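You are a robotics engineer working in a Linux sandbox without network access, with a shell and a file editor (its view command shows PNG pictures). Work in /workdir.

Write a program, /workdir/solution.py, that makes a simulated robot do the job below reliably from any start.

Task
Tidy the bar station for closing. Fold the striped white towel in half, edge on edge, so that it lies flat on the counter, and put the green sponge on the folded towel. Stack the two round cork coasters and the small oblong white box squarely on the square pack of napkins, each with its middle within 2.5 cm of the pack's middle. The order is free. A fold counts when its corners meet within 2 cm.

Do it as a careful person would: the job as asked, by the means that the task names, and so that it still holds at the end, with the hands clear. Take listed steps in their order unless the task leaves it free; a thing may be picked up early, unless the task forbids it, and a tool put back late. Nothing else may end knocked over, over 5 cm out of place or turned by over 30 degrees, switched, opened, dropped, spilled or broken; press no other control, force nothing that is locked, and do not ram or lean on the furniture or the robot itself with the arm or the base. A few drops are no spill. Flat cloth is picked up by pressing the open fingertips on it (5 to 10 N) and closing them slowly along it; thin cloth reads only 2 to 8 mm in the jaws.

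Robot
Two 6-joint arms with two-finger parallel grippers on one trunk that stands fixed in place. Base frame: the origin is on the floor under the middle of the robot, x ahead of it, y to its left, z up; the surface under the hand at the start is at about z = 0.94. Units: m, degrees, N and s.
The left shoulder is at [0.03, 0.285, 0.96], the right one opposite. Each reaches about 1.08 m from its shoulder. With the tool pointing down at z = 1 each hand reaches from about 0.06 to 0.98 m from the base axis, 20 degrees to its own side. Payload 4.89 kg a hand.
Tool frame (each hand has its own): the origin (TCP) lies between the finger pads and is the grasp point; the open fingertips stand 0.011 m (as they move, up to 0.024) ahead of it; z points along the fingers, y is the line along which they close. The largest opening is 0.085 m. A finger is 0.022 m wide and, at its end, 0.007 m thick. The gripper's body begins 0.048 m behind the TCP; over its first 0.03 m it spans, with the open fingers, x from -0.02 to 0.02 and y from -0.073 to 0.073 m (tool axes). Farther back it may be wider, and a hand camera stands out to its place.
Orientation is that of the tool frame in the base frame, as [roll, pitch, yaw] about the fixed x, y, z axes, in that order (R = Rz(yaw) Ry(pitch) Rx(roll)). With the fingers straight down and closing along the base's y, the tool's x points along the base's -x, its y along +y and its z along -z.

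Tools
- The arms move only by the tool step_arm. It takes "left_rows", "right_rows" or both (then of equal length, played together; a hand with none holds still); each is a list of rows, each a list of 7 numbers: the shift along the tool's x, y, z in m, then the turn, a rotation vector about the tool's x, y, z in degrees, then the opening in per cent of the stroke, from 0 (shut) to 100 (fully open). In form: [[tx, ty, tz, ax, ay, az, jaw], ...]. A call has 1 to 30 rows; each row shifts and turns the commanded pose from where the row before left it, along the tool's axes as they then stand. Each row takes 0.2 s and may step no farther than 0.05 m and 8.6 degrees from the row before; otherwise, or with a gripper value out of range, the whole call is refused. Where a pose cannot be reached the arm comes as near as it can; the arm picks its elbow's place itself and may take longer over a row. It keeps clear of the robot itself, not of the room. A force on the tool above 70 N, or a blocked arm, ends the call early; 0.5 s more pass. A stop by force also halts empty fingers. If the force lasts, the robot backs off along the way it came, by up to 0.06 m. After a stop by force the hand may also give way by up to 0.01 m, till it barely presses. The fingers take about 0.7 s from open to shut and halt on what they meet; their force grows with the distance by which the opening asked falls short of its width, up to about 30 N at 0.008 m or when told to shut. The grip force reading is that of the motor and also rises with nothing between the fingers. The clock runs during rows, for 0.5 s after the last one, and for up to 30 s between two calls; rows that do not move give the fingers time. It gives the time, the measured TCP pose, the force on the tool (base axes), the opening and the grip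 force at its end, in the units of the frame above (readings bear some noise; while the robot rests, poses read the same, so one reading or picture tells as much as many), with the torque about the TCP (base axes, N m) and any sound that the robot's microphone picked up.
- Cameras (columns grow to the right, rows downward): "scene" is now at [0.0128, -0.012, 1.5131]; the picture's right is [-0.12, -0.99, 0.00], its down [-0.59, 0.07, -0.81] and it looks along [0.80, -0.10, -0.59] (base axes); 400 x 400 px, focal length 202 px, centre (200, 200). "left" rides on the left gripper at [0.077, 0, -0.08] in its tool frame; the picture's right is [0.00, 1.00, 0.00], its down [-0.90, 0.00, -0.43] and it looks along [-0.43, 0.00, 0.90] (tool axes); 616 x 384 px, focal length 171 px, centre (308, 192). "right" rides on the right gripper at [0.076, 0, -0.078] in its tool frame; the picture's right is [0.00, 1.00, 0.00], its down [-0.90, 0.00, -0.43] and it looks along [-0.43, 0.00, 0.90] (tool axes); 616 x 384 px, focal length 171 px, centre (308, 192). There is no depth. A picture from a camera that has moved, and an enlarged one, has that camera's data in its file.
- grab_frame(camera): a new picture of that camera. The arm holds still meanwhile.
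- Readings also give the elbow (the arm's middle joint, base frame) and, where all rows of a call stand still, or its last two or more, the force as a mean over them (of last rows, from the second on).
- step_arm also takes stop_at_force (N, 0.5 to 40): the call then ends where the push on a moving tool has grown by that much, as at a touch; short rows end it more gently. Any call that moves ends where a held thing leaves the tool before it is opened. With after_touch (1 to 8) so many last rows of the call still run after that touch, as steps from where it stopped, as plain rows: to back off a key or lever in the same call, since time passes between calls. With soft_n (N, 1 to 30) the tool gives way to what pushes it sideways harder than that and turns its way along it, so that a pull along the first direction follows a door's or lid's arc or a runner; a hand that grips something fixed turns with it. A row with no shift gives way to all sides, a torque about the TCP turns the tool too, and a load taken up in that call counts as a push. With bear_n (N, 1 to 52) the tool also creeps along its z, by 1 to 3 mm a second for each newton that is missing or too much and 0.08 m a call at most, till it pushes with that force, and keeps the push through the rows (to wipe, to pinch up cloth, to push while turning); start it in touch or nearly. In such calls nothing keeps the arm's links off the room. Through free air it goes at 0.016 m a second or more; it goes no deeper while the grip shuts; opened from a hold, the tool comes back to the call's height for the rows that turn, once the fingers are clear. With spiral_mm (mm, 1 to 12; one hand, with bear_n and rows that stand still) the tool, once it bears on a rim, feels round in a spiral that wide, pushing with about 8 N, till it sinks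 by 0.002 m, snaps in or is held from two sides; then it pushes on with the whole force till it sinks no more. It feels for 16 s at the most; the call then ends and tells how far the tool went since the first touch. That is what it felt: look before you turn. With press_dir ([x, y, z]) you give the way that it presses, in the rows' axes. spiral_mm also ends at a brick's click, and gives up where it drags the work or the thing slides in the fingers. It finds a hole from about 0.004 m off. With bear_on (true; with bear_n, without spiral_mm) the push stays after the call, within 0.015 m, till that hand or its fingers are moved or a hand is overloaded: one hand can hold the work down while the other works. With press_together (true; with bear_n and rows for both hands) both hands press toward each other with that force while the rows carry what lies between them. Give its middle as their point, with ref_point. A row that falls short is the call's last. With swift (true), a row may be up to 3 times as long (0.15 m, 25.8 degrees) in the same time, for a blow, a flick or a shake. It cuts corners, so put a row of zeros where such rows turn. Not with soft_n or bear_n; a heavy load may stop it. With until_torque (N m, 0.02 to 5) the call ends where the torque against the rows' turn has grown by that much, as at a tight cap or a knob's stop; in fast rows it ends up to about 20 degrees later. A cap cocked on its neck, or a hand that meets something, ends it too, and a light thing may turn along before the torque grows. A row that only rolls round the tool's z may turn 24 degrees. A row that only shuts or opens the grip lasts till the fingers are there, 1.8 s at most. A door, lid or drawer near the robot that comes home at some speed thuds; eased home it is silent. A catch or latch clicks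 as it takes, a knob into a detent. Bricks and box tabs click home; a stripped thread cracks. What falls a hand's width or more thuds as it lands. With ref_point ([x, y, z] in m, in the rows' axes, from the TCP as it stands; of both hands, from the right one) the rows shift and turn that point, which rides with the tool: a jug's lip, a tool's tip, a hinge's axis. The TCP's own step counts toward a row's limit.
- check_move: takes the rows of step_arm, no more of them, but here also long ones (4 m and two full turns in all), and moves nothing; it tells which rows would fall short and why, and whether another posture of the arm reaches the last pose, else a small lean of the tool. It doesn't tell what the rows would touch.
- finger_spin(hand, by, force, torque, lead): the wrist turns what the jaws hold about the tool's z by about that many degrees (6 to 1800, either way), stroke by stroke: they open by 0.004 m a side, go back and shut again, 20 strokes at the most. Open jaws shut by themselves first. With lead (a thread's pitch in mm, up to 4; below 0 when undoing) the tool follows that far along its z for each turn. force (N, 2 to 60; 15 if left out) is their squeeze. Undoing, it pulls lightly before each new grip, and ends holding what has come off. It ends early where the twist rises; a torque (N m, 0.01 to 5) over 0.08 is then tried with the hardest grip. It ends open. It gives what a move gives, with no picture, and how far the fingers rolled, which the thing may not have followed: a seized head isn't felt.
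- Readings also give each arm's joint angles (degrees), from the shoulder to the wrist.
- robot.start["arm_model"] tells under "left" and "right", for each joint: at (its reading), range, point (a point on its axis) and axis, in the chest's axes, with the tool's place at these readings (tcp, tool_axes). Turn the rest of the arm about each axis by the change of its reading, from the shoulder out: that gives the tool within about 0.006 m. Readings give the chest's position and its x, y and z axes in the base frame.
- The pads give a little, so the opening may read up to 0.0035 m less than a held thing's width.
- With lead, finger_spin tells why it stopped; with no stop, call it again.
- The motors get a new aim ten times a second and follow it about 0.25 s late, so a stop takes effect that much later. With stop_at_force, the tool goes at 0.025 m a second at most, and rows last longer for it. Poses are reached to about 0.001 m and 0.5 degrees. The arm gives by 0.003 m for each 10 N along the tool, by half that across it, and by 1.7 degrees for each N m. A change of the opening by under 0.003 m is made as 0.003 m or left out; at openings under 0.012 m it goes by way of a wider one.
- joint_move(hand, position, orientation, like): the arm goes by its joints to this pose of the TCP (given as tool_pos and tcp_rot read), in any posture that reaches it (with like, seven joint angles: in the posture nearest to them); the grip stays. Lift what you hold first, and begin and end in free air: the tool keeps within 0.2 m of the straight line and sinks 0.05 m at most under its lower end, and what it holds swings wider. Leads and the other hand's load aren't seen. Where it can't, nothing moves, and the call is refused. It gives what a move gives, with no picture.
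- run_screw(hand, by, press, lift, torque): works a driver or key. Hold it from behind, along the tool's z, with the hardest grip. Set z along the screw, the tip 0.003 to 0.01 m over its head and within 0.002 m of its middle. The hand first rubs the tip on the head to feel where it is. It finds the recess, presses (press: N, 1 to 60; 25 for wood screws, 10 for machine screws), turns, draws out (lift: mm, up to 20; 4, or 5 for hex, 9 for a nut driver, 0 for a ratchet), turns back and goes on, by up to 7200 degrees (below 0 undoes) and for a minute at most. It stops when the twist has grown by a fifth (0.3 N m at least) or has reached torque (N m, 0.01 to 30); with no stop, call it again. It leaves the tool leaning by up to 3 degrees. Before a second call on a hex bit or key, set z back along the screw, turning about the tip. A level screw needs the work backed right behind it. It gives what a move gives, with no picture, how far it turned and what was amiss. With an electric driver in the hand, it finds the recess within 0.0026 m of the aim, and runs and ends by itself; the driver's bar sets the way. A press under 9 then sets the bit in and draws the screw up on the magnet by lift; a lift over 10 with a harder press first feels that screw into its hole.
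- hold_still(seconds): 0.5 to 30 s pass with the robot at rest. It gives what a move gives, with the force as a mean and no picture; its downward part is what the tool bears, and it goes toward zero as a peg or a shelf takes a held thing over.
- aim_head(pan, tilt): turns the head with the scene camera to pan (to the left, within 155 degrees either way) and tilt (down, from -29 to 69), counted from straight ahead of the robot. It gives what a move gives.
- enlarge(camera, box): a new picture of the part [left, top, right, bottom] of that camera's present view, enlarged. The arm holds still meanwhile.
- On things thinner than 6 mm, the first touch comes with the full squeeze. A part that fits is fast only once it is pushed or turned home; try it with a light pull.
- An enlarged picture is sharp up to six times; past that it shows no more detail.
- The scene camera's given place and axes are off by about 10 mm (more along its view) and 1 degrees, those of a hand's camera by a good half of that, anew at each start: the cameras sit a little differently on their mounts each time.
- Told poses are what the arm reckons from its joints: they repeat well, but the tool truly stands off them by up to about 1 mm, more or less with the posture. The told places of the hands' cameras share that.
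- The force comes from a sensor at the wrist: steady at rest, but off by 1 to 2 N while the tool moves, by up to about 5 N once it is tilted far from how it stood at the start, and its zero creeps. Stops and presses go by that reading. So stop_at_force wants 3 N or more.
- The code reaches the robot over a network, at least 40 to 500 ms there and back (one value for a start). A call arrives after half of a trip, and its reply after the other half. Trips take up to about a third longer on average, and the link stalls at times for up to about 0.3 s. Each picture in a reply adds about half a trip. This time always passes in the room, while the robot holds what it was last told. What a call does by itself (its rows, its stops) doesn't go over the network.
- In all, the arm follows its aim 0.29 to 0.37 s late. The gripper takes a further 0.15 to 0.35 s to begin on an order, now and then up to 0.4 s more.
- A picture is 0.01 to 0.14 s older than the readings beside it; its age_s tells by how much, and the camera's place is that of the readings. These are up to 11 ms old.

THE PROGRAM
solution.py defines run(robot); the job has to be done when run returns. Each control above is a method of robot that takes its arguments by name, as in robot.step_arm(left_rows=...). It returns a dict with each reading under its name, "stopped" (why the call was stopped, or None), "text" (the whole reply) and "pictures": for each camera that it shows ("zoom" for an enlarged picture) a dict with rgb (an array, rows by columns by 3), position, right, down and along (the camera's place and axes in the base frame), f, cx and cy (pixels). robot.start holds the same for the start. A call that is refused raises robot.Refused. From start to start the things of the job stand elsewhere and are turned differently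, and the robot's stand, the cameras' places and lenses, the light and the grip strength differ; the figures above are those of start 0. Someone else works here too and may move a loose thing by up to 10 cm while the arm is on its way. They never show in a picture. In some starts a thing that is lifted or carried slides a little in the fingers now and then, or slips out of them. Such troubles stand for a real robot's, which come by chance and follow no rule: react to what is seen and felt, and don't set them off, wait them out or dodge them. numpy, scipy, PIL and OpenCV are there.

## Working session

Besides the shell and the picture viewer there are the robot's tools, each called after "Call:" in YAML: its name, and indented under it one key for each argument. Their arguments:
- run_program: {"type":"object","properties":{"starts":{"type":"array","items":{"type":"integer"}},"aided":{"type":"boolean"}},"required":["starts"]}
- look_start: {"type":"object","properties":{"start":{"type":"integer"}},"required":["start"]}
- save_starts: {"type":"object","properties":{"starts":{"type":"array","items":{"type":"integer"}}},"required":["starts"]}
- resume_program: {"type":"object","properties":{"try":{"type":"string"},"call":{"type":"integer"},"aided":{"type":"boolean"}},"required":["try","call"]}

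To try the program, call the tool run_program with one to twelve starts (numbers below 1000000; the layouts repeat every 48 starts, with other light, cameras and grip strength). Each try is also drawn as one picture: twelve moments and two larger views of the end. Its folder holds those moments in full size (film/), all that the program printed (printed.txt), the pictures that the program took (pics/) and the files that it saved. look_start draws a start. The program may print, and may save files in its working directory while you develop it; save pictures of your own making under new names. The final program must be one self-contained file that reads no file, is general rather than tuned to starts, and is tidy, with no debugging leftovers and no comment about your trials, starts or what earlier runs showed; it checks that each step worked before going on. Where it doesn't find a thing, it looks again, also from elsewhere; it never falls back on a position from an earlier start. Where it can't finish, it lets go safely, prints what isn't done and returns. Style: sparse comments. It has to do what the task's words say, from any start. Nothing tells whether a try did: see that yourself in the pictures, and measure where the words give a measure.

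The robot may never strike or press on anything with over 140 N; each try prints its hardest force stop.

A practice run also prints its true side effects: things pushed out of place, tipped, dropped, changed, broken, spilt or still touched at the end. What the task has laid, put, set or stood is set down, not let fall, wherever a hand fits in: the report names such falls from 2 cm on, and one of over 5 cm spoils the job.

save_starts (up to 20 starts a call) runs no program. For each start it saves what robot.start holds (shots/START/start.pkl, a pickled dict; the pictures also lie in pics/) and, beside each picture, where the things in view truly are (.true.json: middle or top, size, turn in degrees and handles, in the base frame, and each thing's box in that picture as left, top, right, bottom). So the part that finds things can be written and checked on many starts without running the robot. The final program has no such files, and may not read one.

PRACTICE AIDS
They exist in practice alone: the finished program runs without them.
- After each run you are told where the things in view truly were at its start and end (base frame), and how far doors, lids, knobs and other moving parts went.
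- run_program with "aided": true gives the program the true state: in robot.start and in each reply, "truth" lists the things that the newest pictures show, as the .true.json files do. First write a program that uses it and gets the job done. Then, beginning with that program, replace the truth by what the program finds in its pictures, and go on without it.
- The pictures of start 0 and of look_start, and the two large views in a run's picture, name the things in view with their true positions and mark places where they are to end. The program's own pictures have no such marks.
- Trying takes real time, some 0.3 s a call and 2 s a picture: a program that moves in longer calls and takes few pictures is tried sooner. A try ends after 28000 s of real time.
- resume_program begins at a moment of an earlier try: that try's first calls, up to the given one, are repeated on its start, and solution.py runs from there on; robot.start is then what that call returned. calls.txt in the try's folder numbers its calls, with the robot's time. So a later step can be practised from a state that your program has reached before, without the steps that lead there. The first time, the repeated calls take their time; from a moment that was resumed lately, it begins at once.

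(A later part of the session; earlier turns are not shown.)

```bash
cd /workdir/dev; cat p3_plan.py p4_rig.py
```

```text
# ---------------------------------------------------------------- planning

FAIR, DEAR = 4.0, 8.0
PUSH_GAP = 0.006
PINCH_JAW, PINCH_INSET, PINCH_BIAS = 44, 0.023, 0.0015
# The hanging towel's way down, as (draw toward the robot, height of the fingertips).
LAY = ((0, 0.145), (0.005, 0.135), (0.08, 0.105), (0.13, 0.06), (0.165, 0.012))
TIP = np.array([0, 0, tip_length(0)])
SHUT_FINGERS = finger_edges(0, np.arange(0, 0.045, 0.001))


def standing(R, jaw, anchor, xy, z):
    """The pose that has the tool point `anchor` over xy and its lowest fingertip at z."""
    return Pose(at(xy - (R @ anchor)[:2], z - (finger_edges(jaw) @ R[2]).min()), R, jaw)


def beside(thing, R, way, foot_gap):
    """Shut fingers that just meet the thing's side when they move along `way` toward its middle."""
    height = SHUT_FINGERS @ R[2]
    points = SHUT_FINGERS[height < height.min() + thing.top - thing.foot - foot_gap]
    ahead = points @ R[:2].T @ way
    lead = np.average(points, axis=0, weights=np.maximum(ahead - ahead.max() + 0.002, 0))
    ray = thing.xy - np.arange(0.02, 0.07, 0.0005)[:, None] * way
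    rim = ray[np.abs(thing.outside(ray)).argmin()]
    return standing(R, 0, lead, rim - way * (ahead.max() - lead @ R[:2].T @ way), thing.foot + foot_gap)


def rim_holds(coaster):
    """Ways to clamp a coaster between the shut fingers of both hands, each with its cost."""
    for axis, lean in itertools.product(range(30, 151, 10), (0, 8, 15, 21, 26, 31, 36, 41)):
        line = heading(axis)
        hold = {}
        for hand in HANDS:
            way = -SIDE[hand] * line
            hold[hand] = beside(coaster, rotation(at(-lean * line)) @ attitude(bearing(way), 2.5 * way), way, 0.0005)
        yield lean / 80 + ((axis - 90) / 60) ** 2, hold


def side_holds(thing):
    """Ways to grip a block across its width with one hand, each with its cost."""
    jaw = 100 * (thing.size[1] - (0.015 if thing.kind == "sponge" else 0)) / STROKE
    anchor = np.array([0, 0, tip_length(jaw) - 0.01])
    for hand, flip, skew, lean, offset in itertools.product(HANDS, (0, 180), (0, 9, -9, 18, -18),
                                                            (0, 12, -12, 22, -22, 30, -30, 37, -37, 43, -43, 48, -48),
                                                            (0, 0.012, 0.022)):
        line = heading(thing.yaw + skew)
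        xy = thing.xy - np.copysign(offset, lean) * heading(thing.yaw)
        pose = standing(attitude(thing.yaw + skew + flip, lean * line), jaw, anchor, xy, thing.foot + 0.005)
        yield (lean / 60) ** 2 + (skew / 22) ** 2 + (offset / 0.03) ** 2 + abs(lean) / 200, {hand: pose}


def aligned(thing, hold):
    """The block as it lies once the jaws have squared it."""
    yaw = yaw_and_lean(next(iter(hold.values())).R)[0]
    return replace(thing, yaw=thing.yaw + wrap(yaw - thing.yaw, 180))


def loosened(hold, gap=0.009):
    """The hold as it stands before it takes the thing."""
    if len(hold) == 1:
        return with_jaw(hold, 100)
    line = unit(at(hold["left"].p - hold["right"].p))
    return {hand: pose.shifted(SIDE[hand] * gap * line) for hand, pose in hold.items()}


def swept(corners, shift):
    """Points on the edge of a quadrangle at some stages of a shift."""
    rim = np.vstack([np.linspace(a, b, 30) for a, b in zip(corners, np.roll(corners, 1, axis=0))])
    return rim + np.linspace(0, 1, 8)[:, None, None] * shift


class Scene:
    """What stands on the counter, and plans that keep within reach and clear of it."""

    def __init__(self, arms, things, clutter):
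        self.arms, self.things, self.barred = arms, things, []
        self.room = (ndimage.distance_transform_edt(~clutter) - ndimage.distance_transform_edt(clutter)) * AREA.step
        rims = np.rint(AREA.index(np.vstack([thing.outline()[0] for thing in things.values()]))).astype(np.int32)
        known = cv2.fillConvexPoly(np.zeros(clutter.shape, np.uint8), cv2.convexHull(rims[:, ::-1].copy()), 1)
        self.inside = (ndimage.distance_transform_edt(known) - ndimage.distance_transform_edt(1 - known)) * AREA.step

    def others(self, *names):
        return [thing for name, thing in self.things.items() if name not in names]

    def obstacles(self, name, thing):
        """The other things, but for those on which the thing lies."""
        return [other for other in self.others(name) if other.top > thing.foot + 0.002 or other.outside(thing.xy) > 0]

    def cost(self, hold, others):
        """How awkward the poses are: infinite out of reach or in a collision, high close to clutter."""
        total = 2.5 * sum(alike(hold, failed) for failed in self.barred)
        for hand, pose in hold.items():
            slack, roll, (*_, elbow) = self.arms[hand].solve(pose)
            if slack < 0.005 or abs(roll) > 171 or self.arms[hand].solve(pose.back(0.03))[0] < 0.002:
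                return np.inf
            total += 0.4 * np.exp(-slack / 0.015) + 0.3 * (roll / 170) ** 2
            total += 100 * max(min(0.33 - SIDE[hand] * elbow[1], -0.03 - elbow[0]), 0)
        balls = [self.arms[hand].spheres(pose) for hand, pose in hold.items()]
        gaps = []
        if len(balls) == 2:
            (a, ra), (b, rb) = balls
            gaps.append((np.linalg.norm(a[:, None] - b, axis=-1) - ra[:, None] - rb).min())
        for pose, (centres, radii) in zip(hold.values(), balls):
            gaps.append((centres[:, 2] - radii).min() - COUNTER)
            skin = pose.place(np.vstack([finger_edges(pose.jaw, (0, 0.01, 0.02)), *gripper_parts(pose.jaw)]))
            points, size = np.vstack([skin, centres]), np.concatenate([np.zeros(len(skin)), radii])
            gaps += [(np.maximum(thing.outside(points), points[:, 2] - thing.top) - size).min() for thing in others]
            clutter = (np.maximum(AREA.read(self.room, points), points[:, 2] - COUNTER - 0.045) - size).min()
            total += np.logaddexp(0, (0.006 - clutter) / 0.003) / 2
            # Clutter may be tall, so the arm keeps over the part of the counter that the job takes up.
            astray = np.minimum(-AREA.read(self.inside, centres), 0.2 - 3 * AREA.read(self.room, centres))
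            total += 70 * max(astray.max() - 0.05, 0) ** 2
        return np.inf if min(gaps) < 0.002 else total + np.exp(-np.array(gaps) / 0.004).sum()

    def carrier(self, name, goals, base=(), thing=None):
        """A function that gives, for a place of the thing, the cheapest (cost, hold, goal) to bring it to a goal."""
        thing = thing or self.things[name]
        others = self.obstacles(name, thing)
        holds = sorted((rim_holds if thing.kind == "coaster" else side_holds)(thing), key=lambda option: option[0])
        beyond, endings = self.others(name, *base), {}

        def ending(hold):
            gripped = thing if thing.kind == "coaster" else aligned(thing, hold)
            options = [(np.inf, None)]
            for price, goal in goals:
                turn = self.turn(hold, gripped, goal)
                price += (turn / 150) ** 2
                if price < min(option[0] for option in options):
                    goal = replace(goal, yaw=gripped.yaw + turn)
                    options.append((price + self.cost(loosened(carried(hold, gripped, goal)), beyond), goal))
            return min(options, key=lambda option: option[0])

        def plan(xy, limit=DEAR):
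            best = limit, None, None
            for k, (price, hold) in enumerate(holds):
                if price >= best[0]:
                    break
                if price + endings.get(k, (0,))[0] >= best[0]:
                    continue
                there = shifted(hold, at(xy - thing.xy))
                price += self.cost(loosened(there), others)
                if price < best[0] and np.isfinite(self.cost(there, ())):
                    if k not in endings:
                        endings[k] = ending(hold)
                    if price + endings[k][0] < best[0]:
                        best = price + endings[k][0], there, endings[k][1]
            return best if best[1] else None

        return plan

    def turn(self, hold, thing, goal):
        """The turn from the thing's yaw to the goal's that stays within the range of the last joint."""
        turn = wrap(goal.yaw - thing.yaw)
        if len(hold) == 2:
            return turn
        (hand, pose), = hold.items()
        roll = self.arms[hand].solve(carried(hold, thing, goal)[hand])[1] - self.arms[hand].solve(pose)[1]
        return roll + wrap(turn - roll)

    def clearance(self, points, others):
        """Free distance round points on the counter."""
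        return np.min([AREA.read(self.room, points)] + [thing.outside(points) for thing in others], axis=0)

    def spots(self, name):
        """Free places on the known counter, nearest to the middle of the reach first."""
        points = AREA.xy[::10, ::10].reshape(-1, 2)
        free = np.minimum(self.clearance(points, self.others(name)), AREA.read(self.inside, points) + 0.03)
        keep = free > self.things[name].radius + 0.01
        return points[keep][np.argsort(np.linalg.norm(points[keep] - (0.72, 0), axis=1) - 3 * np.minimum(free[keep], 0.1))]

    def pusher(self, name, xy, way, length):
        """The cheapest (cost, hold) that pushes the thing from xy along `way`."""
        thing, others, best = replace(self.things[name], xy=xy), self.others(name), (DEAR, None)
        for lean, aside, hand in itertools.product((0, 15, 25, 33, 39, 44, 48), (0, 25, -25, 45, -45), HANDS):
            arm, price = self.arms[hand], (lean / 50) ** 2 + (aside / 100) ** 2
            slant = lean * spin(aside) @ arm.outward(xy)
            probe = standing(attitude(0, slant), 0, TIP, xy - 0.04 * way, COUNTER)
            if price >= best[0] or (aside and not lean) or arm.solve(probe)[0] < 0:
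                continue
            for quarter in (90, 270, 0, 180):
                hold = {hand: beside(thing, attitude(bearing(way) + quarter, slant), way, 0.001 if thing.kind == "coaster" else 0.006)}
                worst = price + 0.1 * (quarter % 180 == 0)
                for distance in (-PUSH_GAP, length):
                    worst += self.cost(shifted(hold, at(distance * way)), others) / 2 if worst < best[0] else 0
                if worst < best[0] and arm.spheres(hold[hand])[0][0, 2] > thing.top + 0.03:
                    best = worst, hold
        return best

    def push_plan(self, name, plan):
        """The first of the cheapest pushes after which `plan` finds a way: (hold, way, length), or None."""
        thing, others = self.things[name], self.others(name)
        near = sorted(self.spots(name), key=lambda xy: norm(xy - thing.xy))
        havens = np.array(list(itertools.islice((xy for xy in near if plan(xy, FAIR / 2)), 6)))
        queue, seen, ticket = [], set(), itertools.count()

        def add(spent, xy, first, move=None):
            rest = 45 * np.linalg.norm(havens - xy, axis=1).min()
            heapq.heappush(queue, (spent + rest, next(ticket), spent, xy, first, move))

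        if len(havens):
            add(0, thing.xy, None)
        while queue and len(seen) < 60:
            *_, spent, xy, first, move = heapq.heappop(queue)
            cell = tuple(np.rint(xy / 0.015))
            if cell in seen:
                continue
            if move:
                price, hold = self.pusher(name, *move)
                if hold:
                    add(spent + price, xy, first or (hold, *move[1:]))
                continue
            seen.add(cell)
            if first and plan(xy, FAIR):
                return first
            for way, length in itertools.product(heading(np.arange(0, 360, 15)).T, (0.035, 0.06, 0.09)):
                track = xy + np.linspace(0, length, 6)[:, None] * way
                free = self.clearance(track, others) - thing.half[0], AREA.read(self.inside, track) - thing.half[1] + 0.025
                if all(f.min() >= min(0.008, f[0] - 0.003) for f in free):
                    add(spent + 1, track[-1], first, (xy, way, length))
        return None

    def relay(self, name, goals, base):
        """A carry to a free place from which the thing can be brought to a goal: (cost, hold, goal), or None."""
        thing = self.things[name]
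        if not self.carrier(name, [(0, thing)], base)(thing.xy):
            return None
        for xy, yaw in itertools.product(self.spots(name)[:24:4], (0, 30, -30, 90)):
            halt = replace(thing, xy=xy, yaw=yaw, foot=COUNTER)
            if self.carrier(name, goals, base, halt)(xy, FAIR):
                if found := self.carrier(name, [(0, halt), (0, replace(halt, yaw=yaw + 180))])(thing.xy):
                    return found
        return None

    def raised(self, hold, thing, others):
        """The hold lifted just so far that the hands and the thing in them pass over what stands near."""
        balls = [self.arms[hand].spheres(pose) for hand, pose in hold.items()]
        rim = thing.outline(3)[0]
        points = np.vstack([np.column_stack([rim, np.full(len(rim), thing.foot)])]
                           + [pose.place(np.vstack(gripper_parts(pose.jaw))) for pose in hold.values()]
                           + [centres - UP * radii[:, None] for centres, radii in balls])
        ridges = [(other.top + 0.013, other.outside(points)) for other in others]
        ridges.append((COUNTER + 0.05, AREA.read(self.room, points)))
        lift = max((top - 0.5 * np.maximum(distance - 0.03, 0) - points[:, 2]).max() for top, distance in ridges)
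        return shifted(hold, UP * max(lift, COUNTER + 0.024 - thing.foot))

    def middle_line(self, corners):
        """The places of the two pinches on the towel's line of folding, and the direction across that line."""
        spans = [(a + b - c - d) / 2 for a, b, c, d in (np.roll(corners, k, axis=0) for k in (0, 1))]
        depth, width = sorted(spans, key=lambda span: abs(unit(span)[1]))
        line = unit(unit(width) * np.sign(width[1]) + 4 * spin(90) @ unit(depth) * np.sign(depth[0]))
        across, reach = spin(-90) @ line, norm(width) / 2 - PINCH_INSET
        return {hand: corners.mean(axis=0) + SIDE[hand] * reach * line + PINCH_BIAS * across for hand in HANDS}, across

    def strain(self, corners):
        """How far the towel's middle lies beyond the easy reach of upright fingers."""
        poses = {hand: standing(attitude(0), 0, TIP, xy, COUNTER) for hand, xy in self.middle_line(corners)[0].items()}
        return max(0.03 - min(self.arms[hand].solve(pose)[0] for hand, pose in poses.items()), 0)

    def pulls(self, corners, others):
        """The shifts that ease the strain and keep the towel clear of the others, best first."""
        across, now = self.middle_line(corners)[1], self.strain(corners)
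        inward = -np.sign(corners[:, 1].mean()) * spin(90) @ across
        shifts = [aside * inward - back * across for back in np.arange(0, 0.2, 0.01) for aside in np.arange(0, 0.15, 0.01)]
        scored = [(self.strain(corners + shift) + 0.05 * norm(shift), shift) for shift in shifts if now > 0.012]
        for strain, shift in sorted(scored, key=lambda option: option[0]):
            if strain > now - 0.012:
                break
            free = self.clearance(swept(corners, shift), others).min(axis=1)
            if free.min() >= min(0.01, free[0]):
                yield shift

    def hindrance(self, corners):
        """A loose thing that keeps the towel from being drawn within reach, and goals for it out of the way, or None."""
        free, best = (next(self.pulls(corners, others), np.zeros(2)) for others in (self.others("towel"), [self.things["pack"]]))
        if self.strain(corners + free) < max(self.strain(corners + best) + 0.006, 0.018):
            return None
        track = swept(corners, best).reshape(-1, 2)
        name = min((name for name in self.things if name not in ("towel", "pack")), key=lambda n: self.things[n].outside(track).min())
        thing = self.things[name]
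        spots = [xy for xy in self.spots(name) if np.linalg.norm(track - xy, axis=1).min() > thing.radius + 0.03]
        return name, [(2 * norm(xy - thing.xy), replace(thing, xy=xy)) for xy in spots[:12]]

    def pull_plan(self, corners):
        """A drag by the near hem that brings the towel's middle within easy reach: (hold, shift), or None."""
        across = self.middle_line(corners)[1]
        line, others = spin(90) @ across, self.others("towel")
        hem = sorted(sorted(corners, key=lambda xy: xy @ across)[:2], key=lambda xy: -xy @ line)
        for shift in self.pulls(corners, others):
            hold = {}
            for hand, corner in zip(HANDS, hem):
                xy, yaw = corner + 0.03 * across - SIDE[hand] * 0.04 * line, bearing(-SIDE[hand] * line)
                poses = [standing(attitude(yaw, lean * self.arms[hand].outward(xy)), 0, TIP, xy, COUNTER) for lean in range(0, 40, 5)]
                hold[hand] = next((pose for pose in poses if self.arms[hand].solve(pose)[0] > 0.012), poses[-1])
            if self.cost(hold, others) + self.cost(shifted(hold, at(shift)), others) < DEAR:
                return hold, shift
        return None

    def pinch_plan(self, corners):
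        """Poses that pinch the towel at both ends of its middle line, as upright as the reach allows."""
        places, across = self.middle_line(corners)
        hold = {}
        for hand, xy in places.items():
            options = []
            for skew, lean in itertools.product(range(0, 61, 10), range(0, 41, 5)):
                yaw = bearing(across) - SIDE[hand] * (90 - skew)
                pose = standing(attitude(yaw, lean * heading(yaw)), PINCH_JAW + 0.25 * lean, TIP, xy, COUNTER)
                options.append((skew / 40 + lean / 40 + self.cost({hand: pose}, self.others("towel")), pose))
            hold[hand] = min(options, key=lambda option: option[0])[1]
        if not np.isfinite(self.cost(hold, self.others("towel"))):
            raise Trouble("the towel is out of reach")
        return hold

    def lay_plan(self, corners):
        """The holds by which the pinched towel is raised till it hangs double and is drawn down toward the robot."""
        places, across = self.middle_line(corners)
        options = []
        for lean, ahead in itertools.product((22, 29, 36, 12), (0.07, 0.035, 0, -0.03)):
            way = [{hand: standing(attitude(bearing(across) - SIDE[hand] * 90, lean * across), 0, TIP,
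                                   xy + (ahead - draw) * across, COUNTER + height) for hand, xy in places.items()}
                   for draw, height in LAY]
            price = abs(lean - 22) / 20 + np.interp(ahead, (-0.03, 0.035, 0.07), (5, 0.2, 0))
            options.append((price + sum(self.cost(way[k], self.others("towel")) for k in (0, -1)), way))
        price, way = min(options, key=lambda option: option[0])
        if not np.isfinite(price):
            raise Trouble("there is no room to lay the towel down")
        return way


# ---------------------------------------------------------------- motion

AIRY = COUNTER + 0.135


class Rig:
    """The robot, moved by poses in the base frame. A hold is a dict of poses by hand."""

    def __init__(self, robot):
        self.robot, self.state = robot, robot.start
        self.arms = {hand: Arm(robot.start, hand) for hand in HANDS}
        self.cameras = {hand: Camera() for hand in HANDS}
        self.jaw = dict.fromkeys(HANDS, 100.0)

    def pose(self, hand):
        R = Rotation.from_euler("xyz", self.state[hand + "_tcp_rot"], degrees=True).as_matrix()
        return Pose(np.array(self.state[hand + "_tool_pos"]), R, self.jaw[hand])

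    def now(self, hands=HANDS):
        return {hand: self.pose(hand) for hand in hands}

    def width(self, hand):
        return self.state[hand + "_grip_width"]

    def clamp_force(self):
        """The mean push on the two tools toward their cameras' side."""
        return np.mean([self.pose(hand).R[:, 0] @ self.state[hand + "_force"] for hand in HANDS])

    def within(self, hold):
        """The hold, drawn toward the robot as far as the reach demands."""
        for hand in list(hold) * 4:
            lack = 0.004 - self.arms[hand].solve(hold[hand])[0]
            if lack > 0:
                hold = shifted(hold, -at(lack * self.arms[hand].outward(hold[hand].p)))
        return hold

    def between(self, hand, a, b):
        """A function for the poses from a to b, and the angle turned; the last joint never passes its stop."""
        (yaw, lean), (yaw_b, lean_b) = yaw_and_lean(a.R), yaw_and_lean(b.R)
        roll = self.arms[hand].solve(b)[1] - self.arms[hand].solve(a)[1]
        turn = roll + wrap(yaw_b - yaw - roll)

        def pose(t):
            return Pose(a.p + t * (b.p - a.p), attitude(yaw + t * turn, lean + t * (lean_b - lean)), a.jaw + t * (b.jaw - a.jaw))

        return pose, abs(turn) + norm(lean_b - lean)

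    def path(self, *holds, step=0.036, least=1):
        path, last = [], self.now(holds[0])
        for hold in holds:
            legs = {hand: self.between(hand, last[hand], hold[hand]) for hand in hold}
            count = int(np.ceil(max(least, *(max(norm(hold[h].p - last[h].p) / step, legs[h][1] / 8) for h in hold))))
            path += [{hand: legs[hand][0](k / count) for hand in hold} for k in range(1, count + 1)]
            last = hold
        return path

    def play(self, path, **options):
        """Run through the holds, one a row; gives why the robot stopped early, or None."""
        rows = {}
        for hand in path[0]:
            poses = [self.pose(hand)] + [hold[hand] for hold in path]
            rows[hand] = np.array([[*(a.R.T @ (b.p - a.p)), *rotation_vector(a.R.T @ b.R), np.clip(b.jaw, 0, 100)]
                                   for a, b in zip(poses, poses[1:])]).tolist()
        for k in range(0, len(path), 30):
            try:
                self.state = self.robot.step_arm(**{hand + "_rows": rows[hand][k:k + 30] for hand in rows}, **options)
            except self.robot.Refused as refusal:
                raise Trouble(f"a move was refused: {refusal}")
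            self.jaw.update({hand: rows[hand][k:k + 30][-1][6] for hand in rows})
            if self.state["stopped"]:
                return self.state["stopped"]
        return None

    def miss(self, hold):
        return max(norm(self.pose(hand).p - pose.p) for hand, pose in hold.items())

    def follow(self, path, **options):
        path = [self.within(hold) for hold in path]
        stopped = self.play(path + path[-1:], **options)
        if stopped or self.miss(path[-1]) > 0.012:
            raise Trouble(f"a move fell short: {stopped or 'the pose was not reached'}")

    def move(self, *holds, step=0.036, least=1, **options):
        self.follow(self.path(*holds, step=step, least=least), **options)

    def feel(self, hold, force=4):
        """Go slowly until something is touched; gives the distance left."""
        self.play(self.path(hold, step=0.004), stop_at_force=force)
        return self.miss(hold)

    def touch_down(self, hold, depth):
        """Lower one hand after the other till it touches; gives the greatest height left above the hold."""
        for hand, pose in hold.items():
            self.feel({hand: pose.shifted(-depth * UP)})
        return max(self.pose(hand).p[2] - pose.p[2] for hand, pose in hold.items())

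    def grip(self, hands, jaw, rows=4):
        self.play([with_jaw(self.now(hands), jaw)] * rows)

    def travel(self, hold):
        """Go through free air, above all that stands on the counter; a hand that is not named parks."""
        idle = {hand: self.parked(hand) for hand in HANDS if hand not in hold}
        idle = {hand: pose for hand, pose in idle.items() if self.miss({hand: pose}) > 0.02}
        hold = {hand: self.within({hand: pose})[hand] for hand, pose in {**hold, **idle}.items()}
        stages = [hold]
        if self.miss(hold) > 0.05 or any(self.between(h, self.pose(h), hold[h])[1] > 15 for h in hold):
            stages[:0] = [{hand: pose.shifted(UP * max(0, AIRY - pose.lowest)) for hand, pose in end.items()}
                          for end in (self.now(hold), hold)]
        path = [{hand: self.within({hand: pose})[hand] for hand, pose in stage.items()} for stage in self.path(*stages)]
        if idle and len(idle) < len(hold) and min(map(self.apart, path)) < 0.03:
            self.travel({**self.now(), **idle})
            return self.travel({hand: pose for hand, pose in hold.items() if hand not in idle})
        self.follow(path)

    def apart(self, hold):
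        (a, ra), (b, rb) = (self.arms[hand].spheres(hold[hand]) for hand in HANDS)
        return (np.linalg.norm(a[:, None] - b, axis=-1) - ra[:, None] - rb).min()

    def parked(self, hand):
        return Pose(np.array([0.36, SIDE[hand] * 0.4, 1.2]), attitude(0))

    def view(self, hand, picture):
        """The picture with the hand and the other arm masked out."""
        view = View(picture, self.cameras[hand])
        for part in gripper_parts(min(100, 100 * self.width(hand) / STROKE)):
            view.hide_hull(self.pose(hand).place(part))
        view.hide_balls(*self.arms[OTHER[hand]].spheres(self.pose(OTHER[hand])))
        return view

    def look(self, hands=HANDS):
        return [self.view(hand, self.robot.grab_frame(camera=hand)["pictures"][hand]) for hand in hands]
```

```bash
cd /workdir/dev; cat p5_job.py
```

```text
# ---------------------------------------------------------------- the job

NAMES = {"first coaster": "coaster", "second coaster": "coaster", "pack": "pack", "box": "box", "sponge": "sponge"}
# Stations of the left hand as (place, yaw, forward lean); the right hand mirrors them.
SWEEPS = ((((0.5, 0.22, 1.22), 0, 0), ((0.62, 0.24, 1.2), -90, 0), ((0.81, 0.2, 1.14), -60, 22), ((0.75, 0.24, 1.18), 0, 12),
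           ((0.62, 0.17, 1.18), 75, 0)),
          (((0.48, 0.32, 1.2), -45, 0), ((0.7, 0.14, 1.14), -20, 5), ((0.9, 0.26, 1.12), -90, 30), ((0.86, 0.14, 1.12), -80, 28)))
SEEN, SURE = 0.46, 0.6
CLAMP = 10
CLOTH = 0.0008


@dataclass
class Load:
    """A thing in the hands, as it and they stood when it was taken, and the clamp force read before that."""
    name: str
    thing: Thing
    hold: dict
    rest: float


class Job:
    def __init__(self, robot):
        self.rig = Rig(robot)
        self.scene, self.things = None, {}
        self.corners, self.whole_towel = None, None
        self.stack, self.load = ["pack"], None
        self.false_alarm = False

    # ------------------------------------------------------------ looking

    def sweep(self, stations):
        views = []
        for (x, y, z), yaw, lean in stations:
            self.rig.travel({hand: Pose(np.array([x, SIDE[hand] * y, z]), attitude(SIDE[hand] * yaw, (lean, 0))) for hand in HANDS})
            views += self.rig.look()
        return views

    def overlook(self, xy):
        """Views of a place from both hands, well above it."""
        hold = {}
        for hand in HANDS:
            place = np.clip(xy, (0.42, -0.3), (1.05, 0.3)) + (0, SIDE[hand] * 0.13)
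            lean = np.interp(norm(place - self.rig.arms[hand].base[:2]), (0.72, 1.02), (0, 33))
            hold[hand] = Pose(at(place - (0.23 * np.tan(np.radians(lean)), 0), COUNTER + 0.23), attitude(-90 * SIDE[hand], (lean, 0)))
        self.rig.travel(self.rig.within(hold))
        return self.rig.look()

    def see_towel(self, views, expected=None):
        others = [thing for thing in self.things.values() if thing.kind not in ("towel", "sponge")]
        outline = cloth_outline(views, others, expected)
        if outline is None:
            return False
        centre, size, yaw = cv2.minAreaRect(outline.astype(np.float32))
        self.things["towel"] = Thing("towel", np.array(centre), yaw, size=(*size, 0.006))
        self.corners = quadrangle(outline)
        return True

    def identify(self, views, reach, least):
        """Name the best supported finds that do not overlap; gives them with their single fits."""
        self.things.clear()
        allowed = self.things["towel"].outside(AREA.xy) > 0.015 if self.see_towel(views) else np.ones(AREA.xy.shape[:2], bool)
        finds = [refine(views, guess, reach) for kind in SIZE for guess in candidates(views, kind, COUNTER, allowed)]
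        marks = []
        for thing, support, fits in sorted(finds, key=lambda find: -find[1]):
            names = [name for name, kind in NAMES.items() if kind == thing.kind and name not in self.things]
            if names and support > least and all(other.outside(thing.xy) > 0.02 for other, _ in marks):
                self.things[names[0]] = thing
                marks.append((thing, fits))
        return marks

    def survey(self):
        cameras, views = list(self.rig.cameras.values()), []
        for stations in SWEEPS:
            views += self.sweep(stations)
            for camera in cameras:
                camera.balance([view for view in views if view.camera is camera])
            marks = self.identify(views, 0.018, 0.42)
            calibrate(marks, cameras)
            calibrate([(thing, refine(views, thing, 0.014)[2]) for thing, _ in marks], cameras)
            if len(self.identify(views, 0.009, SEEN)) == len(NAMES) and self.see_towel(views):
                self.whole_towel = np.prod(self.things["towel"].size[:2])
                self.scene = Scene(self.rig.arms, self.things, clutter_map(views, self.things.values()))
                return
        raise Trouble("not found: " + ", ".join(name for name in ("towel", *NAMES) if name not in self.things))

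    def guesses(self, name, views, radius, any_level):
        """Places where the views may show the thing, on its own level or on any that it can lie on."""
        thing = self.things[name]
        distance = np.linalg.norm(AREA.xy - thing.xy, axis=-1)
        levels = [(thing.foot, distance < (0.04 if thing.kind == "box" and self.aloft(name) else radius))]
        if any_level and name != "pack":
            bases = [self.things[base] for base in ("towel", self.stack[-1]) if base != name]
            levels += [(base.top, (distance < radius) & (base.outside(AREA.xy) < 0)) for base in bases]
            levels += [(COUNTER, distance < radius)] * (thing.foot > COUNTER + 0.002)
        for foot, allowed in levels:
            for other in self.scene.others(name):
                if other.top > foot + 0.002:
                    allowed &= other.outside(AREA.xy) > 0.015 * (other.kind != "towel")
            if allowed.any():
                yield from candidates(views, thing.kind, foot, allowed)[:3]

    def aloft(self, name):
        return self.things[name].foot > COUNTER + 0.03

    def spot(self, name, views, radius=0.13, any_level=False):
        """Update the thing's place from these views; tells whether they show it."""
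        thing = self.things[name]
        found, support, _ = refine(views, thing, 0.012)
        if support < SURE or norm(found.xy - thing.xy) > 0.007:
            finds = [(found, support)] + [refine(views, guess, 0.008)[:2] for guess in self.guesses(name, views, radius, any_level)]
            found, support = max(finds, key=lambda find: find[1] - 0.5 * min(norm(find[0].xy - thing.xy), 0.1))
        if support < SEEN:
            return False
        found = refine(views, found, 0.004)[0]
        self.things[name] = replace(found, yaw=thing.yaw + wrap(found.yaw - thing.yaw, 90 if thing.kind == "pack" else 180))
        if name in self.stack[1:]:
            shift = found.xy - thing.xy
            if self.aloft(name) and norm(shift) > 0.03:
                self.things.update({below: replace(self.things[below], xy=self.things[below].xy + shift) for below in self.stack[:-1]})
            elif not self.stacked(name, 0.021):
                self.stack.remove(name)
        return True

    def stacked(self, name, tolerance):
        return self.aloft(name) and norm(self.things[name].xy - self.things["pack"].xy) < tolerance

    def find(self, name, hands=()):
        """Look for the thing from where the hands are, then from above, then all over the counter."""
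        if hands and self.spot(name, self.rig.look(hands)):
            return
        views = self.overlook(self.things[name].xy)
        if self.spot(name, views, 0.2, True):
            return
        for stations in SWEEPS:
            views += self.sweep(stations)
            if self.spot(name, views, 2, True):
                return
        raise Trouble(f"the {name} is not to be found")

    # ------------------------------------------------------------ the towel

    def find_towel(self):
        for _ in range(3):
            before = self.things["towel"].xy
            if not self.see_towel(self.overlook(before)) and not self.see_towel(self.sweep(SWEEPS[0])):
                raise Trouble("the towel is not to be found")
            if norm(self.things["towel"].xy - before) < 0.03:
                return

    def towel_share(self):
        """How much of its first area the towel covers."""
        return np.prod(self.things["towel"].size[:2]) / self.whole_towel

    def hover_over_towel(self, hold):
        """Go above the hold; tells whether the towel still lies as it was seen."""
        before = self.corners
        self.rig.travel(above(hold))
        if self.see_towel(self.rig.look(), self.things["towel"]):
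            if np.linalg.norm(before[:, None] - self.corners, axis=-1).min(axis=1).max() < 0.012:
                return True
        self.find_towel()
        return False

    def fold(self):
        for _ in range(8):
            if self.towel_share() < 0.75:
                return
            if hindrance := self.scene.hindrance(self.corners):
                self.bring(*hindrance, ())
            pull = self.scene.pull_plan(self.corners)
            if not self.hover_over_towel(pull[0] if pull else self.scene.pinch_plan(self.corners)):
                continue
            if pull:
                self.drag(*pull)
            else:
                way = self.scene.lay_plan(self.corners)
                self.pinch(self.scene.pinch_plan(self.corners))
                self.lay(way)
            self.find_towel()
        raise Trouble("the towel would not fold")

    def press_on_cloth(self, hold):
        self.rig.move(backed(hold, 0.05), shifted(hold, 0.02 * UP), step=0.02)
        if self.rig.touch_down(hold, 0.004) > 0.012:
            raise Trouble("something lies on the towel")
        self.rig.play([self.rig.now(hold)] * 3, bear_n=7)

    def drag(self, hold, shift):
        rig = self.rig
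        self.press_on_cloth(hold)
        rig.play(rig.path(shifted(rig.now(hold), at(shift)), step=0.012), bear_n=6)
        self.things["towel"] = replace(self.things["towel"], xy=self.things["towel"].xy + shift)
        rig.move(backed(rig.now(hold), 0.06), step=0.02)

    def pinch(self, hold):
        rig = self.rig
        self.press_on_cloth(hold)
        rig.play(rig.path(with_jaw(rig.now(), 0), least=7) + [with_jaw(rig.now(), 0)], bear_n=7)
        rig.move(backed(rig.now(), 0.025), step=0.008)
        if min(map(rig.width, HANDS)) < CLOTH:
            raise Trouble("the towel is not in the fingers")

    def lay(self, way):
        rig = self.rig
        rig.move(way[0], step=0.015)
        rig.move(*way[1:], step=0.015)
        rig.grip(HANDS, 30)
        self.things["towel"] = replace(self.things["towel"], xy=np.mean([way[k][hand].p[:2] for k in (0, -1) for hand in HANDS], axis=0))
        rig.move(backed(rig.now(), 0.045), step=0.015)
        self.pat(shifted(way[-1], -0.007 * UP))

    def pat(self, ends):
        """Pat the fold down with shut fingers, at its ends and nearer its middle."""
        self.rig.grip(HANDS, 0)
        for hold in (ends, loosened(ends, -0.055)):
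            self.rig.move(shifted(hold, 0.035 * UP), hold, hold, shifted(hold, 0.035 * UP), step=0.012)

    # ------------------------------------------------------------ carrying and pushing

    def bring(self, name, goals, base):
        """Take the thing to one of the goals, by pushes or by a halt on the way where the reach demands it."""
        just_found = False
        for _ in range(14):
            thing = self.things[name]
            plan = self.scene.carrier(name, goals, base)
            direct = plan(thing.xy, FAIR)
            carry = direct or self.scene.relay(name, goals, base)
            push = None if carry else self.scene.push_plan(name, plan)
            if not carry and not push and not (carry := (direct := plan(thing.xy))):
                raise Trouble(f"there is no way to take the {name}")
            hold = shifted(push[0], -PUSH_GAP * at(push[1])) if push else carry[1]
            try:
                self.rig.travel(above(hold if push else loosened(hold)))
                if not self.spot(name, self.rig.look(hold)) and not just_found:
                    self.find(name)
                    just_found = True
                    continue
                just_found, seen = False, self.things[name]
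                hold, moved = carried(hold, thing, seen), norm(seen.xy - thing.xy)
                if moved > 0.015 or abs(seen.yaw - thing.yaw) > 10:
                    continue
                if moved > 0.003 and not np.isfinite(self.scene.cost(hold if push else loosened(hold), ())):
                    continue
                if push:
                    self.push(name, hold, *push[1:])
                else:
                    self.carry(name, hold, carry[2], bool(direct) and base == self.stack)
                    if direct:
                        return
            except Trouble:
                self.scene.barred.append(hold)
                raise
        raise Trouble(f"the {name} would not come to its place")

    def descend(self, hold, clear=0.0):
        self.rig.move(backed(hold, 0.05), least=4)
        if self.rig.feel(shifted(hold, clear * UP)) > 0.003:
            raise Trouble("the fingers met something on their way down")

    def withdraw(self, hands):
        now = self.rig.now(hands)
        self.rig.move(backed(now, 0.025), backed(now, 0.05), above(now), step=0.018)

    def push(self, name, hold, way, length):
        self.descend(hold)
        end = shifted(hold, at((length + PUSH_GAP) * way))
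        self.rig.play(self.rig.path(end, step=0.005), stop_at_force=12)
        self.things[name] = replace(self.things[name], xy=self.things[name].xy + (length - self.rig.miss(end)) * way)
        self.rig.move(shifted(self.rig.now(hold), at(-0.003 * way)), least=2)
        self.withdraw(hold)
        self.find(name, hold)

    def take(self, name, hold):
        rig, thing = self.rig, self.things[name]
        if thing.kind == "coaster":
            self.descend(loosened(hold), 0.003)
            rest = rig.clamp_force()
            if rig.touch_down(loosened(hold), 0.002) > 0.003:
                raise Trouble("the fingers met something on their way down")
            rig.move(loosened(rig.now(), -0.008), least=3)
            self.clamp()
        else:
            self.descend(loosened(hold))
            hand, = hold
            rig.grip(hold, hold[hand].jaw - 10, 6)
            thing, rest = aligned(thing, hold), 0
        self.load = Load(name, thing, rig.now(hold), rest)
        self.check_hold()

    def clamp(self):
        self.rig.play([self.rig.now()] * 5, bear_n=CLAMP, press_together=True)

    def held(self):
        """The load where it is now."""
        return borne(self.load.hold, self.load.thing, self.rig.now(self.load.hold))

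    def holding(self):
        rig, load = self.rig, self.load
        if len(load.hold) == 2:
            return rig.clamp_force() - load.rest > 0.25 * CLAMP
        hand, = load.hold
        return rig.state[hand + "_grasp_force"] > 2.5

    def check_hold(self):
        if not self.holding():
            raise Trouble(f"the {self.load.name} is not in the fingers")
        if len(self.load.hold) == 2 and self.rig.clamp_force() - self.load.rest < 0.7 * CLAMP:
            self.clamp()

    def ferry(self, goal):
        """Move the load, low over what stands between, to above the goal."""
        rig, thing, hold = self.rig, self.held(), self.rig.now(self.load.hold)
        shift, turn = goal.xy - thing.xy, self.scene.turn(hold, thing, goal)
        count = int(max(norm(shift) / 0.018, abs(turn) / (2 if len(hold) == 2 else 7))) + 1
        stages = [replace(thing, xy=thing.xy + t * shift, yaw=thing.yaw + t * turn) for t in np.linspace(0, 1, count + 1)]
        others = self.scene.others(self.load.name)
        holds = [self.scene.raised(carried(hold, thing, stage), stage, others) for stage in stages]
        rig.follow(rig.path(shifted(hold, 0.004 * UP), *holds, step=0.02))
        self.check_hold()

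    def set_down(self, goal):
        rig, hands = self.rig, self.load.hold
        for _ in range(3):
            rig.feel(shifted(rig.now(hands), UP * (goal.foot - 0.011 - self.held().foot)), 3 + len(hands) / 2)
            if self.held().foot < goal.foot + 0.008:
                break
        if not rig.state["stopped"] and goal.foot > COUNTER + 0.02:
            raise Trouble(f"nothing bears the {self.load.name}")
        if self.held().foot > goal.foot + 0.02:
            raise Trouble(f"something is in the way of the {self.load.name}")
        self.release(goal.foot)

    def release(self, foot):
        rig, hands, thing = self.rig, self.load.hold, self.held()
        self.things[self.load.name], self.load = replace(thing, foot=foot, yaw=thing.yaw * (len(hands) == 1)), None
        if len(hands) == 2:
            rig.move(shifted(loosened(rig.now(), 0.003), 0.002 * UP), shifted(loosened(rig.now(), 0.011), 0.004 * UP), least=2)
        else:
            rig.grip(hands, 100)
        self.withdraw(hands)

    def put_back(self):
        self.ferry(self.load.thing)
        self.set_down(self.load.thing)

    def stack_has_moved(self):
        """Whether the pack fails to show under the load; after a false alarm it is trusted once."""
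        if self.false_alarm:
            return False
        views = self.rig.look(self.load.hold)
        for view, cover in itertools.product(views, [self.held()] + [self.things[name] for name in self.stack[1:]]):
            view.hide_thing(cover)
        return wall_support(views, self.things["pack"]) < 0.47

    def carry(self, name, hold, goal, onto_stack):
        self.take(name, hold)
        self.ferry(goal)
        if onto_stack and self.stack_has_moved():
            top, before = self.stack[-1], self.things[self.stack[-1]].xy
            self.put_back()
            self.find(top)
            self.false_alarm = norm(self.things[top].xy - before) < 0.008
        else:
            self.set_down(goal)
            self.false_alarm = False
        self.find(name, hold)

    # ------------------------------------------------------------ the sponge and the stack

    def sponge_on_towel(self):
        return self.towel_share() < 0.75 and self.things["towel"].outside(self.things["sponge"].xy) < -0.045

    def lay_sponge(self):
        for _ in range(3):
            if self.towel_share() >= 0.75 or self.sponge_on_towel():
                return
            towel = self.things["towel"]
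            yaw = towel.yaw + 90 * (towel.size[1] > towel.size[0])
            goals = [(abs(wrap(turn, 180)) / 100, Thing("sponge", towel.xy, yaw + turn, towel.top)) for turn in range(-180, 180, 15)]
            self.bring("sponge", goals, ["towel"])
        raise Trouble("the sponge would not stay on the towel")

    def unstacked(self):
        return [name for name in NAMES if name != "sponge" and name not in self.stack]

    def stack_goals(self, name):
        pack, foot = self.things["pack"], self.things[self.stack[-1]].top
        if name == "box":
            return [((skew / 12) ** 2, Thing("box", pack.xy, pack.yaw + side + skew, foot))
                    for skew in (0, 8, -8, 16, -16) for side in (0, 90, 180, 270)]
        return [(0, Thing("coaster", pack.xy, turn, foot)) for turn in sorted(range(-50, 51, 10), key=abs)]

    def pile(self):
        for _ in range(9):
            if not self.unstacked():
                return
            if not any(map(self.aloft, self.unstacked())):
                self.find(self.stack[-1])
            name = min(self.unstacked(), key=lambda n: (not self.aloft(n), n == "box", norm(self.things[n].xy - self.things["pack"].xy)))
            self.bring(name, self.stack_goals(name), self.stack)
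            if self.stacked(name, 0.015):
                self.stack.append(name)
        raise Trouble("the stack would not come together")

    # ------------------------------------------------------------ checks and recovery

    def review(self):
        """Look the whole counter over, so that what has left its place is known to be undone."""
        views, sponge = self.sweep(SWEEPS[0]), self.things["sponge"]
        for name in ("sponge", self.stack[-1]):
            if not self.spot(name, views, 2, True):
                self.find(name)
        if norm(self.things["sponge"].xy - sponge.xy) > 0.02:
            self.find_towel()
        free = np.min([thing.outside(AREA.xy) for thing in self.things.values()], axis=0) > 0.035
        for guess in candidates(views, "coaster", COUNTER, free):
            stray, support, _ = refine(views, guess, 0.008)
            if support > SURE and (coasters := [name for name in self.stack if NAMES[name] == "coaster"]):
                self.things[coasters[-1]] = stray
                self.stack.remove(coasters[-1])

    def undone(self):
        if not self.scene:
            return ["the things were not all found, so nothing was tidied"]
        return (["the towel is not folded edge on edge"] * int(not 0.44 < self.towel_share() < 0.61)
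                + ["the sponge is not on the folded towel"] * int(not self.sponge_on_towel())
                + [f"the {name} is not on the pack of napkins" for name in self.unstacked()])

    def let_go(self):
        """Put down what is held, where it was taken, and bring the hands up."""
        rig = self.rig
        if self.load and self.holding():
            with suppress(Trouble):
                self.put_back()
        if self.load:
            with suppress(Trouble):
                self.release(COUNTER)
        for hand in HANDS:
            if rig.jaw[hand] == 0 and rig.width(hand) > CLOTH:
                with suppress(Trouble):
                    rig.feel({hand: rig.pose(hand).shifted(UP * (COUNTER + 0.015 - rig.pose(hand).lowest))})
                    rig.grip([hand], 30)
        if low := [hand for hand in HANDS if rig.pose(hand).lowest < COUNTER + 0.09]:
            with suppress(Trouble):
                self.withdraw(low)

    def persist(self, step, tries):
        for _ in range(tries):
            try:
                return step()
            except Trouble as trouble:
                print("Trouble:", trouble)
                self.let_go()


def run(robot):
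    job = Job(robot)
    job.persist(job.survey, 3)
    for _ in range(2):
        if job.scene and job.undone():
            for step in (job.fold, job.lay_sponge, job.pile, job.review):
                job.persist(step, 4)
    job.persist(lambda: job.rig.travel({}), 2)
    for words in job.undone():
        print("Not done:", words)
```

```bash
cd /workdir; grep -l "left the tool" runs/*/log.txt runs/*/printed.txt 2>/dev/null | head -30; grep -h "Trouble" runs/02[5-9]*/printed.txt runs/030*/printed.txt | sort | uniq -c | sort -rn | head -30; cat dev/dbg.py dev/inj.py dev/rep.py
```

```text
runs/030_start38/log.txt
runs/015_start0/printed.txt
runs/017_start10/printed.txt
runs/023_start11/printed.txt
runs/023_start9/printed.txt
runs/024_start2/printed.txt
runs/030_start38/printed.txt
     14 Trouble: the box is not to be found
      9 Trouble: the fingers met something on their way down
      9 Trouble: injected drop
      5 Trouble: the second coaster is not to be found
      3 Trouble: the first coaster is not in the fingers
      2 Trouble: the sponge is not in the fingers
      2 Trouble: the second coaster is not in the fingers
      2 Trouble: injected lost pinch
      2 Trouble: a move fell short: the pose was not reached
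      1 Trouble: injected lost hang
      1 Trouble: a move fell short: stopped in row 10 (left hand): the held thing left the tool; the commanded pose is now the measured one


# ======== debug harness
import pickle, time
np.set_printoptions(precision=4, suppress=True, linewidth=200)
_LOG = open("log.txt", "w"); _PICS = []; _REV = []; _TRUTH = {}; _SEEN = {}
_TN = {'coaster': 'coaster', 'napkin pack': 'pack', 'cocktail pick box': 'box', 'sponge': 'sponge', 'bar towel': 'towel'}
def L(*a):
    print(*a, file=_LOG, flush=True)
def _fmt(v):
    return np.array2string(np.asarray(v, float), precision=3, separator=',', suppress_small=True).replace(' ', '')
class _Bot:
    def __init__(s, r): s.r = r; s.start = r.start; s.Refused = r.Refused; s.n = 0; s.st = r.start
    def __getattr__(s, name):
        def call(**k):
            t = time.time(); o = getattr(s.r, name)(**k); s.n += 1
            if 'left_tool_pos' in o: s.st = o
            if name == 'grab_frame':
                for x in o.get('truth') or []:
                    if x['name'] in _TN:
                        c = np.array(x['centre']); seen = _SEEN.setdefault(x['name'], [])
                        if seen and min(norm(c - q) for q in seen[-4:]) > 0.008: L(f"  ** #{s.n} {x['name']} now at {x['centre']} tilt {x.get('tilt')}")
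                        if not seen or min(norm(c - q) for q in seen[-4:]) > 0.008: seen.append(c)
                    if x['name'] in _TN: _TRUTH.setdefault((s.n, _TN[x['name']]), []).append(x)
                _PICS.append(dict(n=s.n, hand=k['camera'], pic={a: b for a, b in o['pictures'][k['camera']].items() if a != 'rgb'}, state={a: b for a, b in s.st.items() if a not in ('pictures', 'text', 'arm_model', 'truth')}))
            elif name == 'step_arm':
                hs = [h for h in HANDS if h + '_rows' in k]
                L(f"  #{s.n} t={o['time']:.0f} {time.time()-t:.0f}s n={len(k[hs[0]+'_rows'])}", *[f"{a}={b}" for a, b in k.items() if 'rows' not in a],
                  *[f"{h[0]}{_fmt(o[h+'_tool_pos'])} F{_fmt(o[h+'_force'])} w{o[h+'_grip_width']*1000:.1f} g{o[h+'_grasp_force']:.0f}" for h in hs], ('STOP ' + o['stopped'][:90]) if o['stopped'] else '')
            return o
        return call
def _last(kind):
    ks = [k for k in _TRUTH if k[1] == kind]
    return _TRUTH[max(ks)] if ks else []
def _wrap(cls, name, after=None):
    f = getattr(cls, name)
    def g(self, *a, **k):
        L(name, *[x for x in a if isinstance(x, str)])
        try: r = f(self, *a, **k)
        except Trouble as t:
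            L('  TROUBLE in', name, t); raise
        if after: after(self, r, *a)
        return r
    setattr(cls, name, g)
def _spot(self, r, name, *a):
    t = self.things[name]; T = _last(t.kind)
    e = min(T, key=lambda x: norm(np.array(x['centre'][:2]) - t.xy)) if T else None
    L(f"  -> {r} {_fmt(t.xy)} yaw {t.yaw:.0f} foot {t.foot:.3f}", f"true {e['centre']} tilt {e.get('tilt')} err {norm(np.array(e['centre'][:2]) - t.xy)*1000:.1f}" if e else '')
def _towel(self, r, *a):
    T = _last('towel')
    L('  -> corners', _fmt(self.corners).replace('\n', ''), _fmt(self.things['towel'].size[:2]), *([T[0]['own_corners'], T[0]['top_z']] if T else []))
for _n in ('survey', 'fold', 'drag', 'pinch', 'lay', 'bring', 'push', 'take', 'ferry', 'set_down', 'release', 'find', 'let_go', 'lay_sponge', 'pile', 'smooth', 'review'):
    if hasattr(Job, _n): _wrap(Job, _n)
_wrap(Job, 'carry', lambda self, r, name, *a: _PICS[-1].update(after={k: dict(t.__dict__) for k, t in self.things.items()}, name=name, stack=list(self.stack)))
_wrap(Job, 'holding', lambda self, r: L('  ->', r, f"{self.rig.clamp_force() - self.load.rest:.1f}", [np.round(np.hstack(yaw_and_lean(p.R))) for p in self.load.hold.values()][0]))
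_wrap(Job, 'stack_has_moved', lambda self, r, *a: (L('  ->', r), _PICS[-1].update(load=self.held().__dict__, top=self.things[self.stack[-1]].__dict__))); _wrap(Job, 'spot', _spot); _wrap(Job, 'see_towel', _towel)
_review = Job.review
def _rv(self): _REV.append(1); _review(self)
Job.review = _rv
_refine = refine
def refine(views, thing, reach, *a):
    r = _refine(views, thing, reach, *a)
    if len(views) < 5 or _REV: L(f"     refine {thing.kind} {_fmt(r[0].xy)} r{reach} {r[1]:.2f} n{len(r[2])}")
    return r
_run = run
def run(robot):
    try: _run(_Bot(robot))
    except Exception as e:
        import traceback; L(traceback.format_exc()); print('CRASH', repr(e))
    finally: pickle.dump(_PICS, open('pics.pkl', 'wb'))
_ws = wall_support
def wall_support(*a):
    r = _ws(*a); L(f'     walls {r:.2f}'); return r

# ======== fault injection (development only)
import json
def which(robot):
    mine = np.array([t['centre'] for t in robot.start['truth'] if t['name'] in ('coaster', 'napkin pack')])
    def d(s):
        T = np.array([t['centre'] for c in ('scene', 'left', 'right') for t in json.load(open(f'/workdir/shots/{s}/pics/000_{c}.true.json'))['things'] if t['name'] in ('coaster', 'napkin pack')])
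        return np.linalg.norm(mine[:, None] - T, axis=-1).min(axis=1).sum()
    return min(range(48), key=d)
FAULT = []
def once(tag):
    if tag in FAULT:
        FAULT.remove(tag); L('!! INJECT', tag); return True
def _patch(cls, name):
    def deco(f):
        old = getattr(cls, name); setattr(cls, name, lambda self, *a, **k: f(old, self, *a, **k))
    return deco
@_patch(Job, 'ferry')
def _(old, self, goal):
    kind = self.load.thing.kind
    for tag, left in (('drop ', None), ('edge ', 0.06)):
        if once(tag + kind):
            here = self.held(); d = norm(goal.xy - here.xy); t = 0.5 if left is None else 1 - left / d
            old(self, replace(goal, xy=here.xy + t * (goal.xy - here.xy), yaw=here.yaw))
            if kind == 'coaster': self.rig.move(loosened(self.rig.now(), 0.004))
            else: self.rig.grip(self.load.hold, 85)
            raise Trouble('injected drop')
    if once('off ' + kind): goal = replace(goal, xy=goal.xy + ((0.016, 0.01) if kind != 'sponge' else (0.045, 0.0)))
    old(self, goal)
@_patch(Job, 'stack_has_moved')
def _(old, self):
    return False if any('off' in f for f in PLAN) else old(self)
@_patch(Job, 'stack_goals')
def _(old, self, name):
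    if once(f'belief {len(self.stack)}'):
        for n in self.stack: self.things[n] = replace(self.things[n], xy=self.things[n].xy + (-0.025, 0.025))
    return old(self, name)
@_patch(Job, 'pinch')
def _(old, self, hold):
    old(self, hold)
    if once('pinch'):
        self.rig.grip(['left'], 15); self.rig.grip(['left'], 0); raise Trouble('injected lost pinch')
@_patch(Job, 'lay')
def _(old, self, way):
    if once('hang'):
        self.rig.move(way[0], step=0.015); self.rig.grip(['left'], 15); self.rig.grip(['left'], 0); raise Trouble('injected lost hang')
    old(self, way)
PLANS = {31: ['drop box', 'drop sponge'], 32: ['off box', 'off sponge'], 35: ['off coaster'], 38: ['belief 1'], 40: ['belief 2', 'pinch'], 42: ['belief 3', 'pinch'],
         47: ['hang'], 2: ['edge coaster'], 3: ['edge box'], 4: ['drop coaster', 'edge sponge'], 5: ['edge coaster', 'drop box'], 6: ['edge box', 'drop sponge']}
PLAN = []
_run2 = run
def run(robot):
    PLAN[:] = FAULT[:] = PLANS.get(which(robot), []); print('faults', FAULT)
    _run2(robot)
"""summary of a batch from its logs"""
import sys,glob,re,ast,numpy as np
for d in sorted(glob.glob(f'/workdir/runs/{sys.argv[1]}_start*'),key=lambda d:int(d.split('start')[-1])):
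    try: log=open(d+'/log.txt').read().split('\n')
    except OSError: log=[]
    T=[l.strip() for l in log if 'TROUBLE' in l]; T=[t for k,t in enumerate(T) if k==0 or t.split(' ',3)[3]!=T[k-1].split(' ',3)[3]]
    print(d.split('/')[-1],{k:sum(l.startswith(k) for l in log) for k in ('drag','pinch','push','take','find ','review')},T, 'maxerr',max([float(m) for l in log for m in re.findall(r'-> True .* err ([\d.]+)',l)]+[0]))
```

```bash
cd /workdir; for r in 015_start0 017_start10 023_start11 023_start9 024_start2; do echo == $r; grep -n -B3 -A3 "left the tool" runs/$r/printed.txt | cut -c1-260 | head -24; done
```

```text
== 015_start0
16-    ~~~~~~^^^^^^^^^
17-  File "solution.py", line 811, in follow
18-    raise Trouble(f"a move fell short: {stopped or 'the pose was not reached'}")
19:<run_path>.Trouble: a move fell short: stopped in row 5 (left hand): the held thing left the tool; the commanded pose is now the measured one
== 017_start10
18-    ~~~~~~^^^^^^^^^
19-  File "solution.py", line 811, in follow
20-    raise Trouble(f"a move fell short: {stopped or 'the pose was not reached'}")
21:<run_path>.Trouble: a move fell short: stopped in row 5 (left hand): the held thing left the tool; the commanded pose is now the measured one
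== 023_start11
14-    ~~~~~~~~~~~^^^^^^^^^^^^^^^^^^^^^^^^^^^^^^^^^^^^^^^^^^^^^^^^^^^^^^
15-  File "solution.py", line 870, in follow
16-    raise Trouble(f"a move fell short: {stopped or 'the pose was not reached'}")
17:<run_path>.Trouble: a move fell short: stopped in row 5 (right hand): the held thing left the tool; the commanded pose is now the measured one
== 023_start9
14-    ~~~~~~~~~~~^^^^^^^^^^^^^^^^^^^^^^^^^^^^^^^^^^^^^^^^^^^^^^^^^^^^^^
15-  File "solution.py", line 870, in follow
16-    raise Trouble(f"a move fell short: {stopped or 'the pose was not reached'}")
17:<run_path>.Trouble: a move fell short: stopped in row 4 (right hand): the held thing left the tool; the commanded pose is now the measured one
== 024_start2
14-    ~~~~~~~~~~~^^^^^^^^^^^^^^^^^^^^^^^^^^^^^^^^^^^^^^^^^^^^^^^^^^^^^^
15-  File "solution.py", line 869, in follow
16-    raise Trouble(f"a move fell short: {stopped or 'the pose was not reached'}")
17:<run_path>.Trouble: a move fell short: stopped in row 5 (right hand): the held thing left the tool; the commanded pose is now the measured one
```

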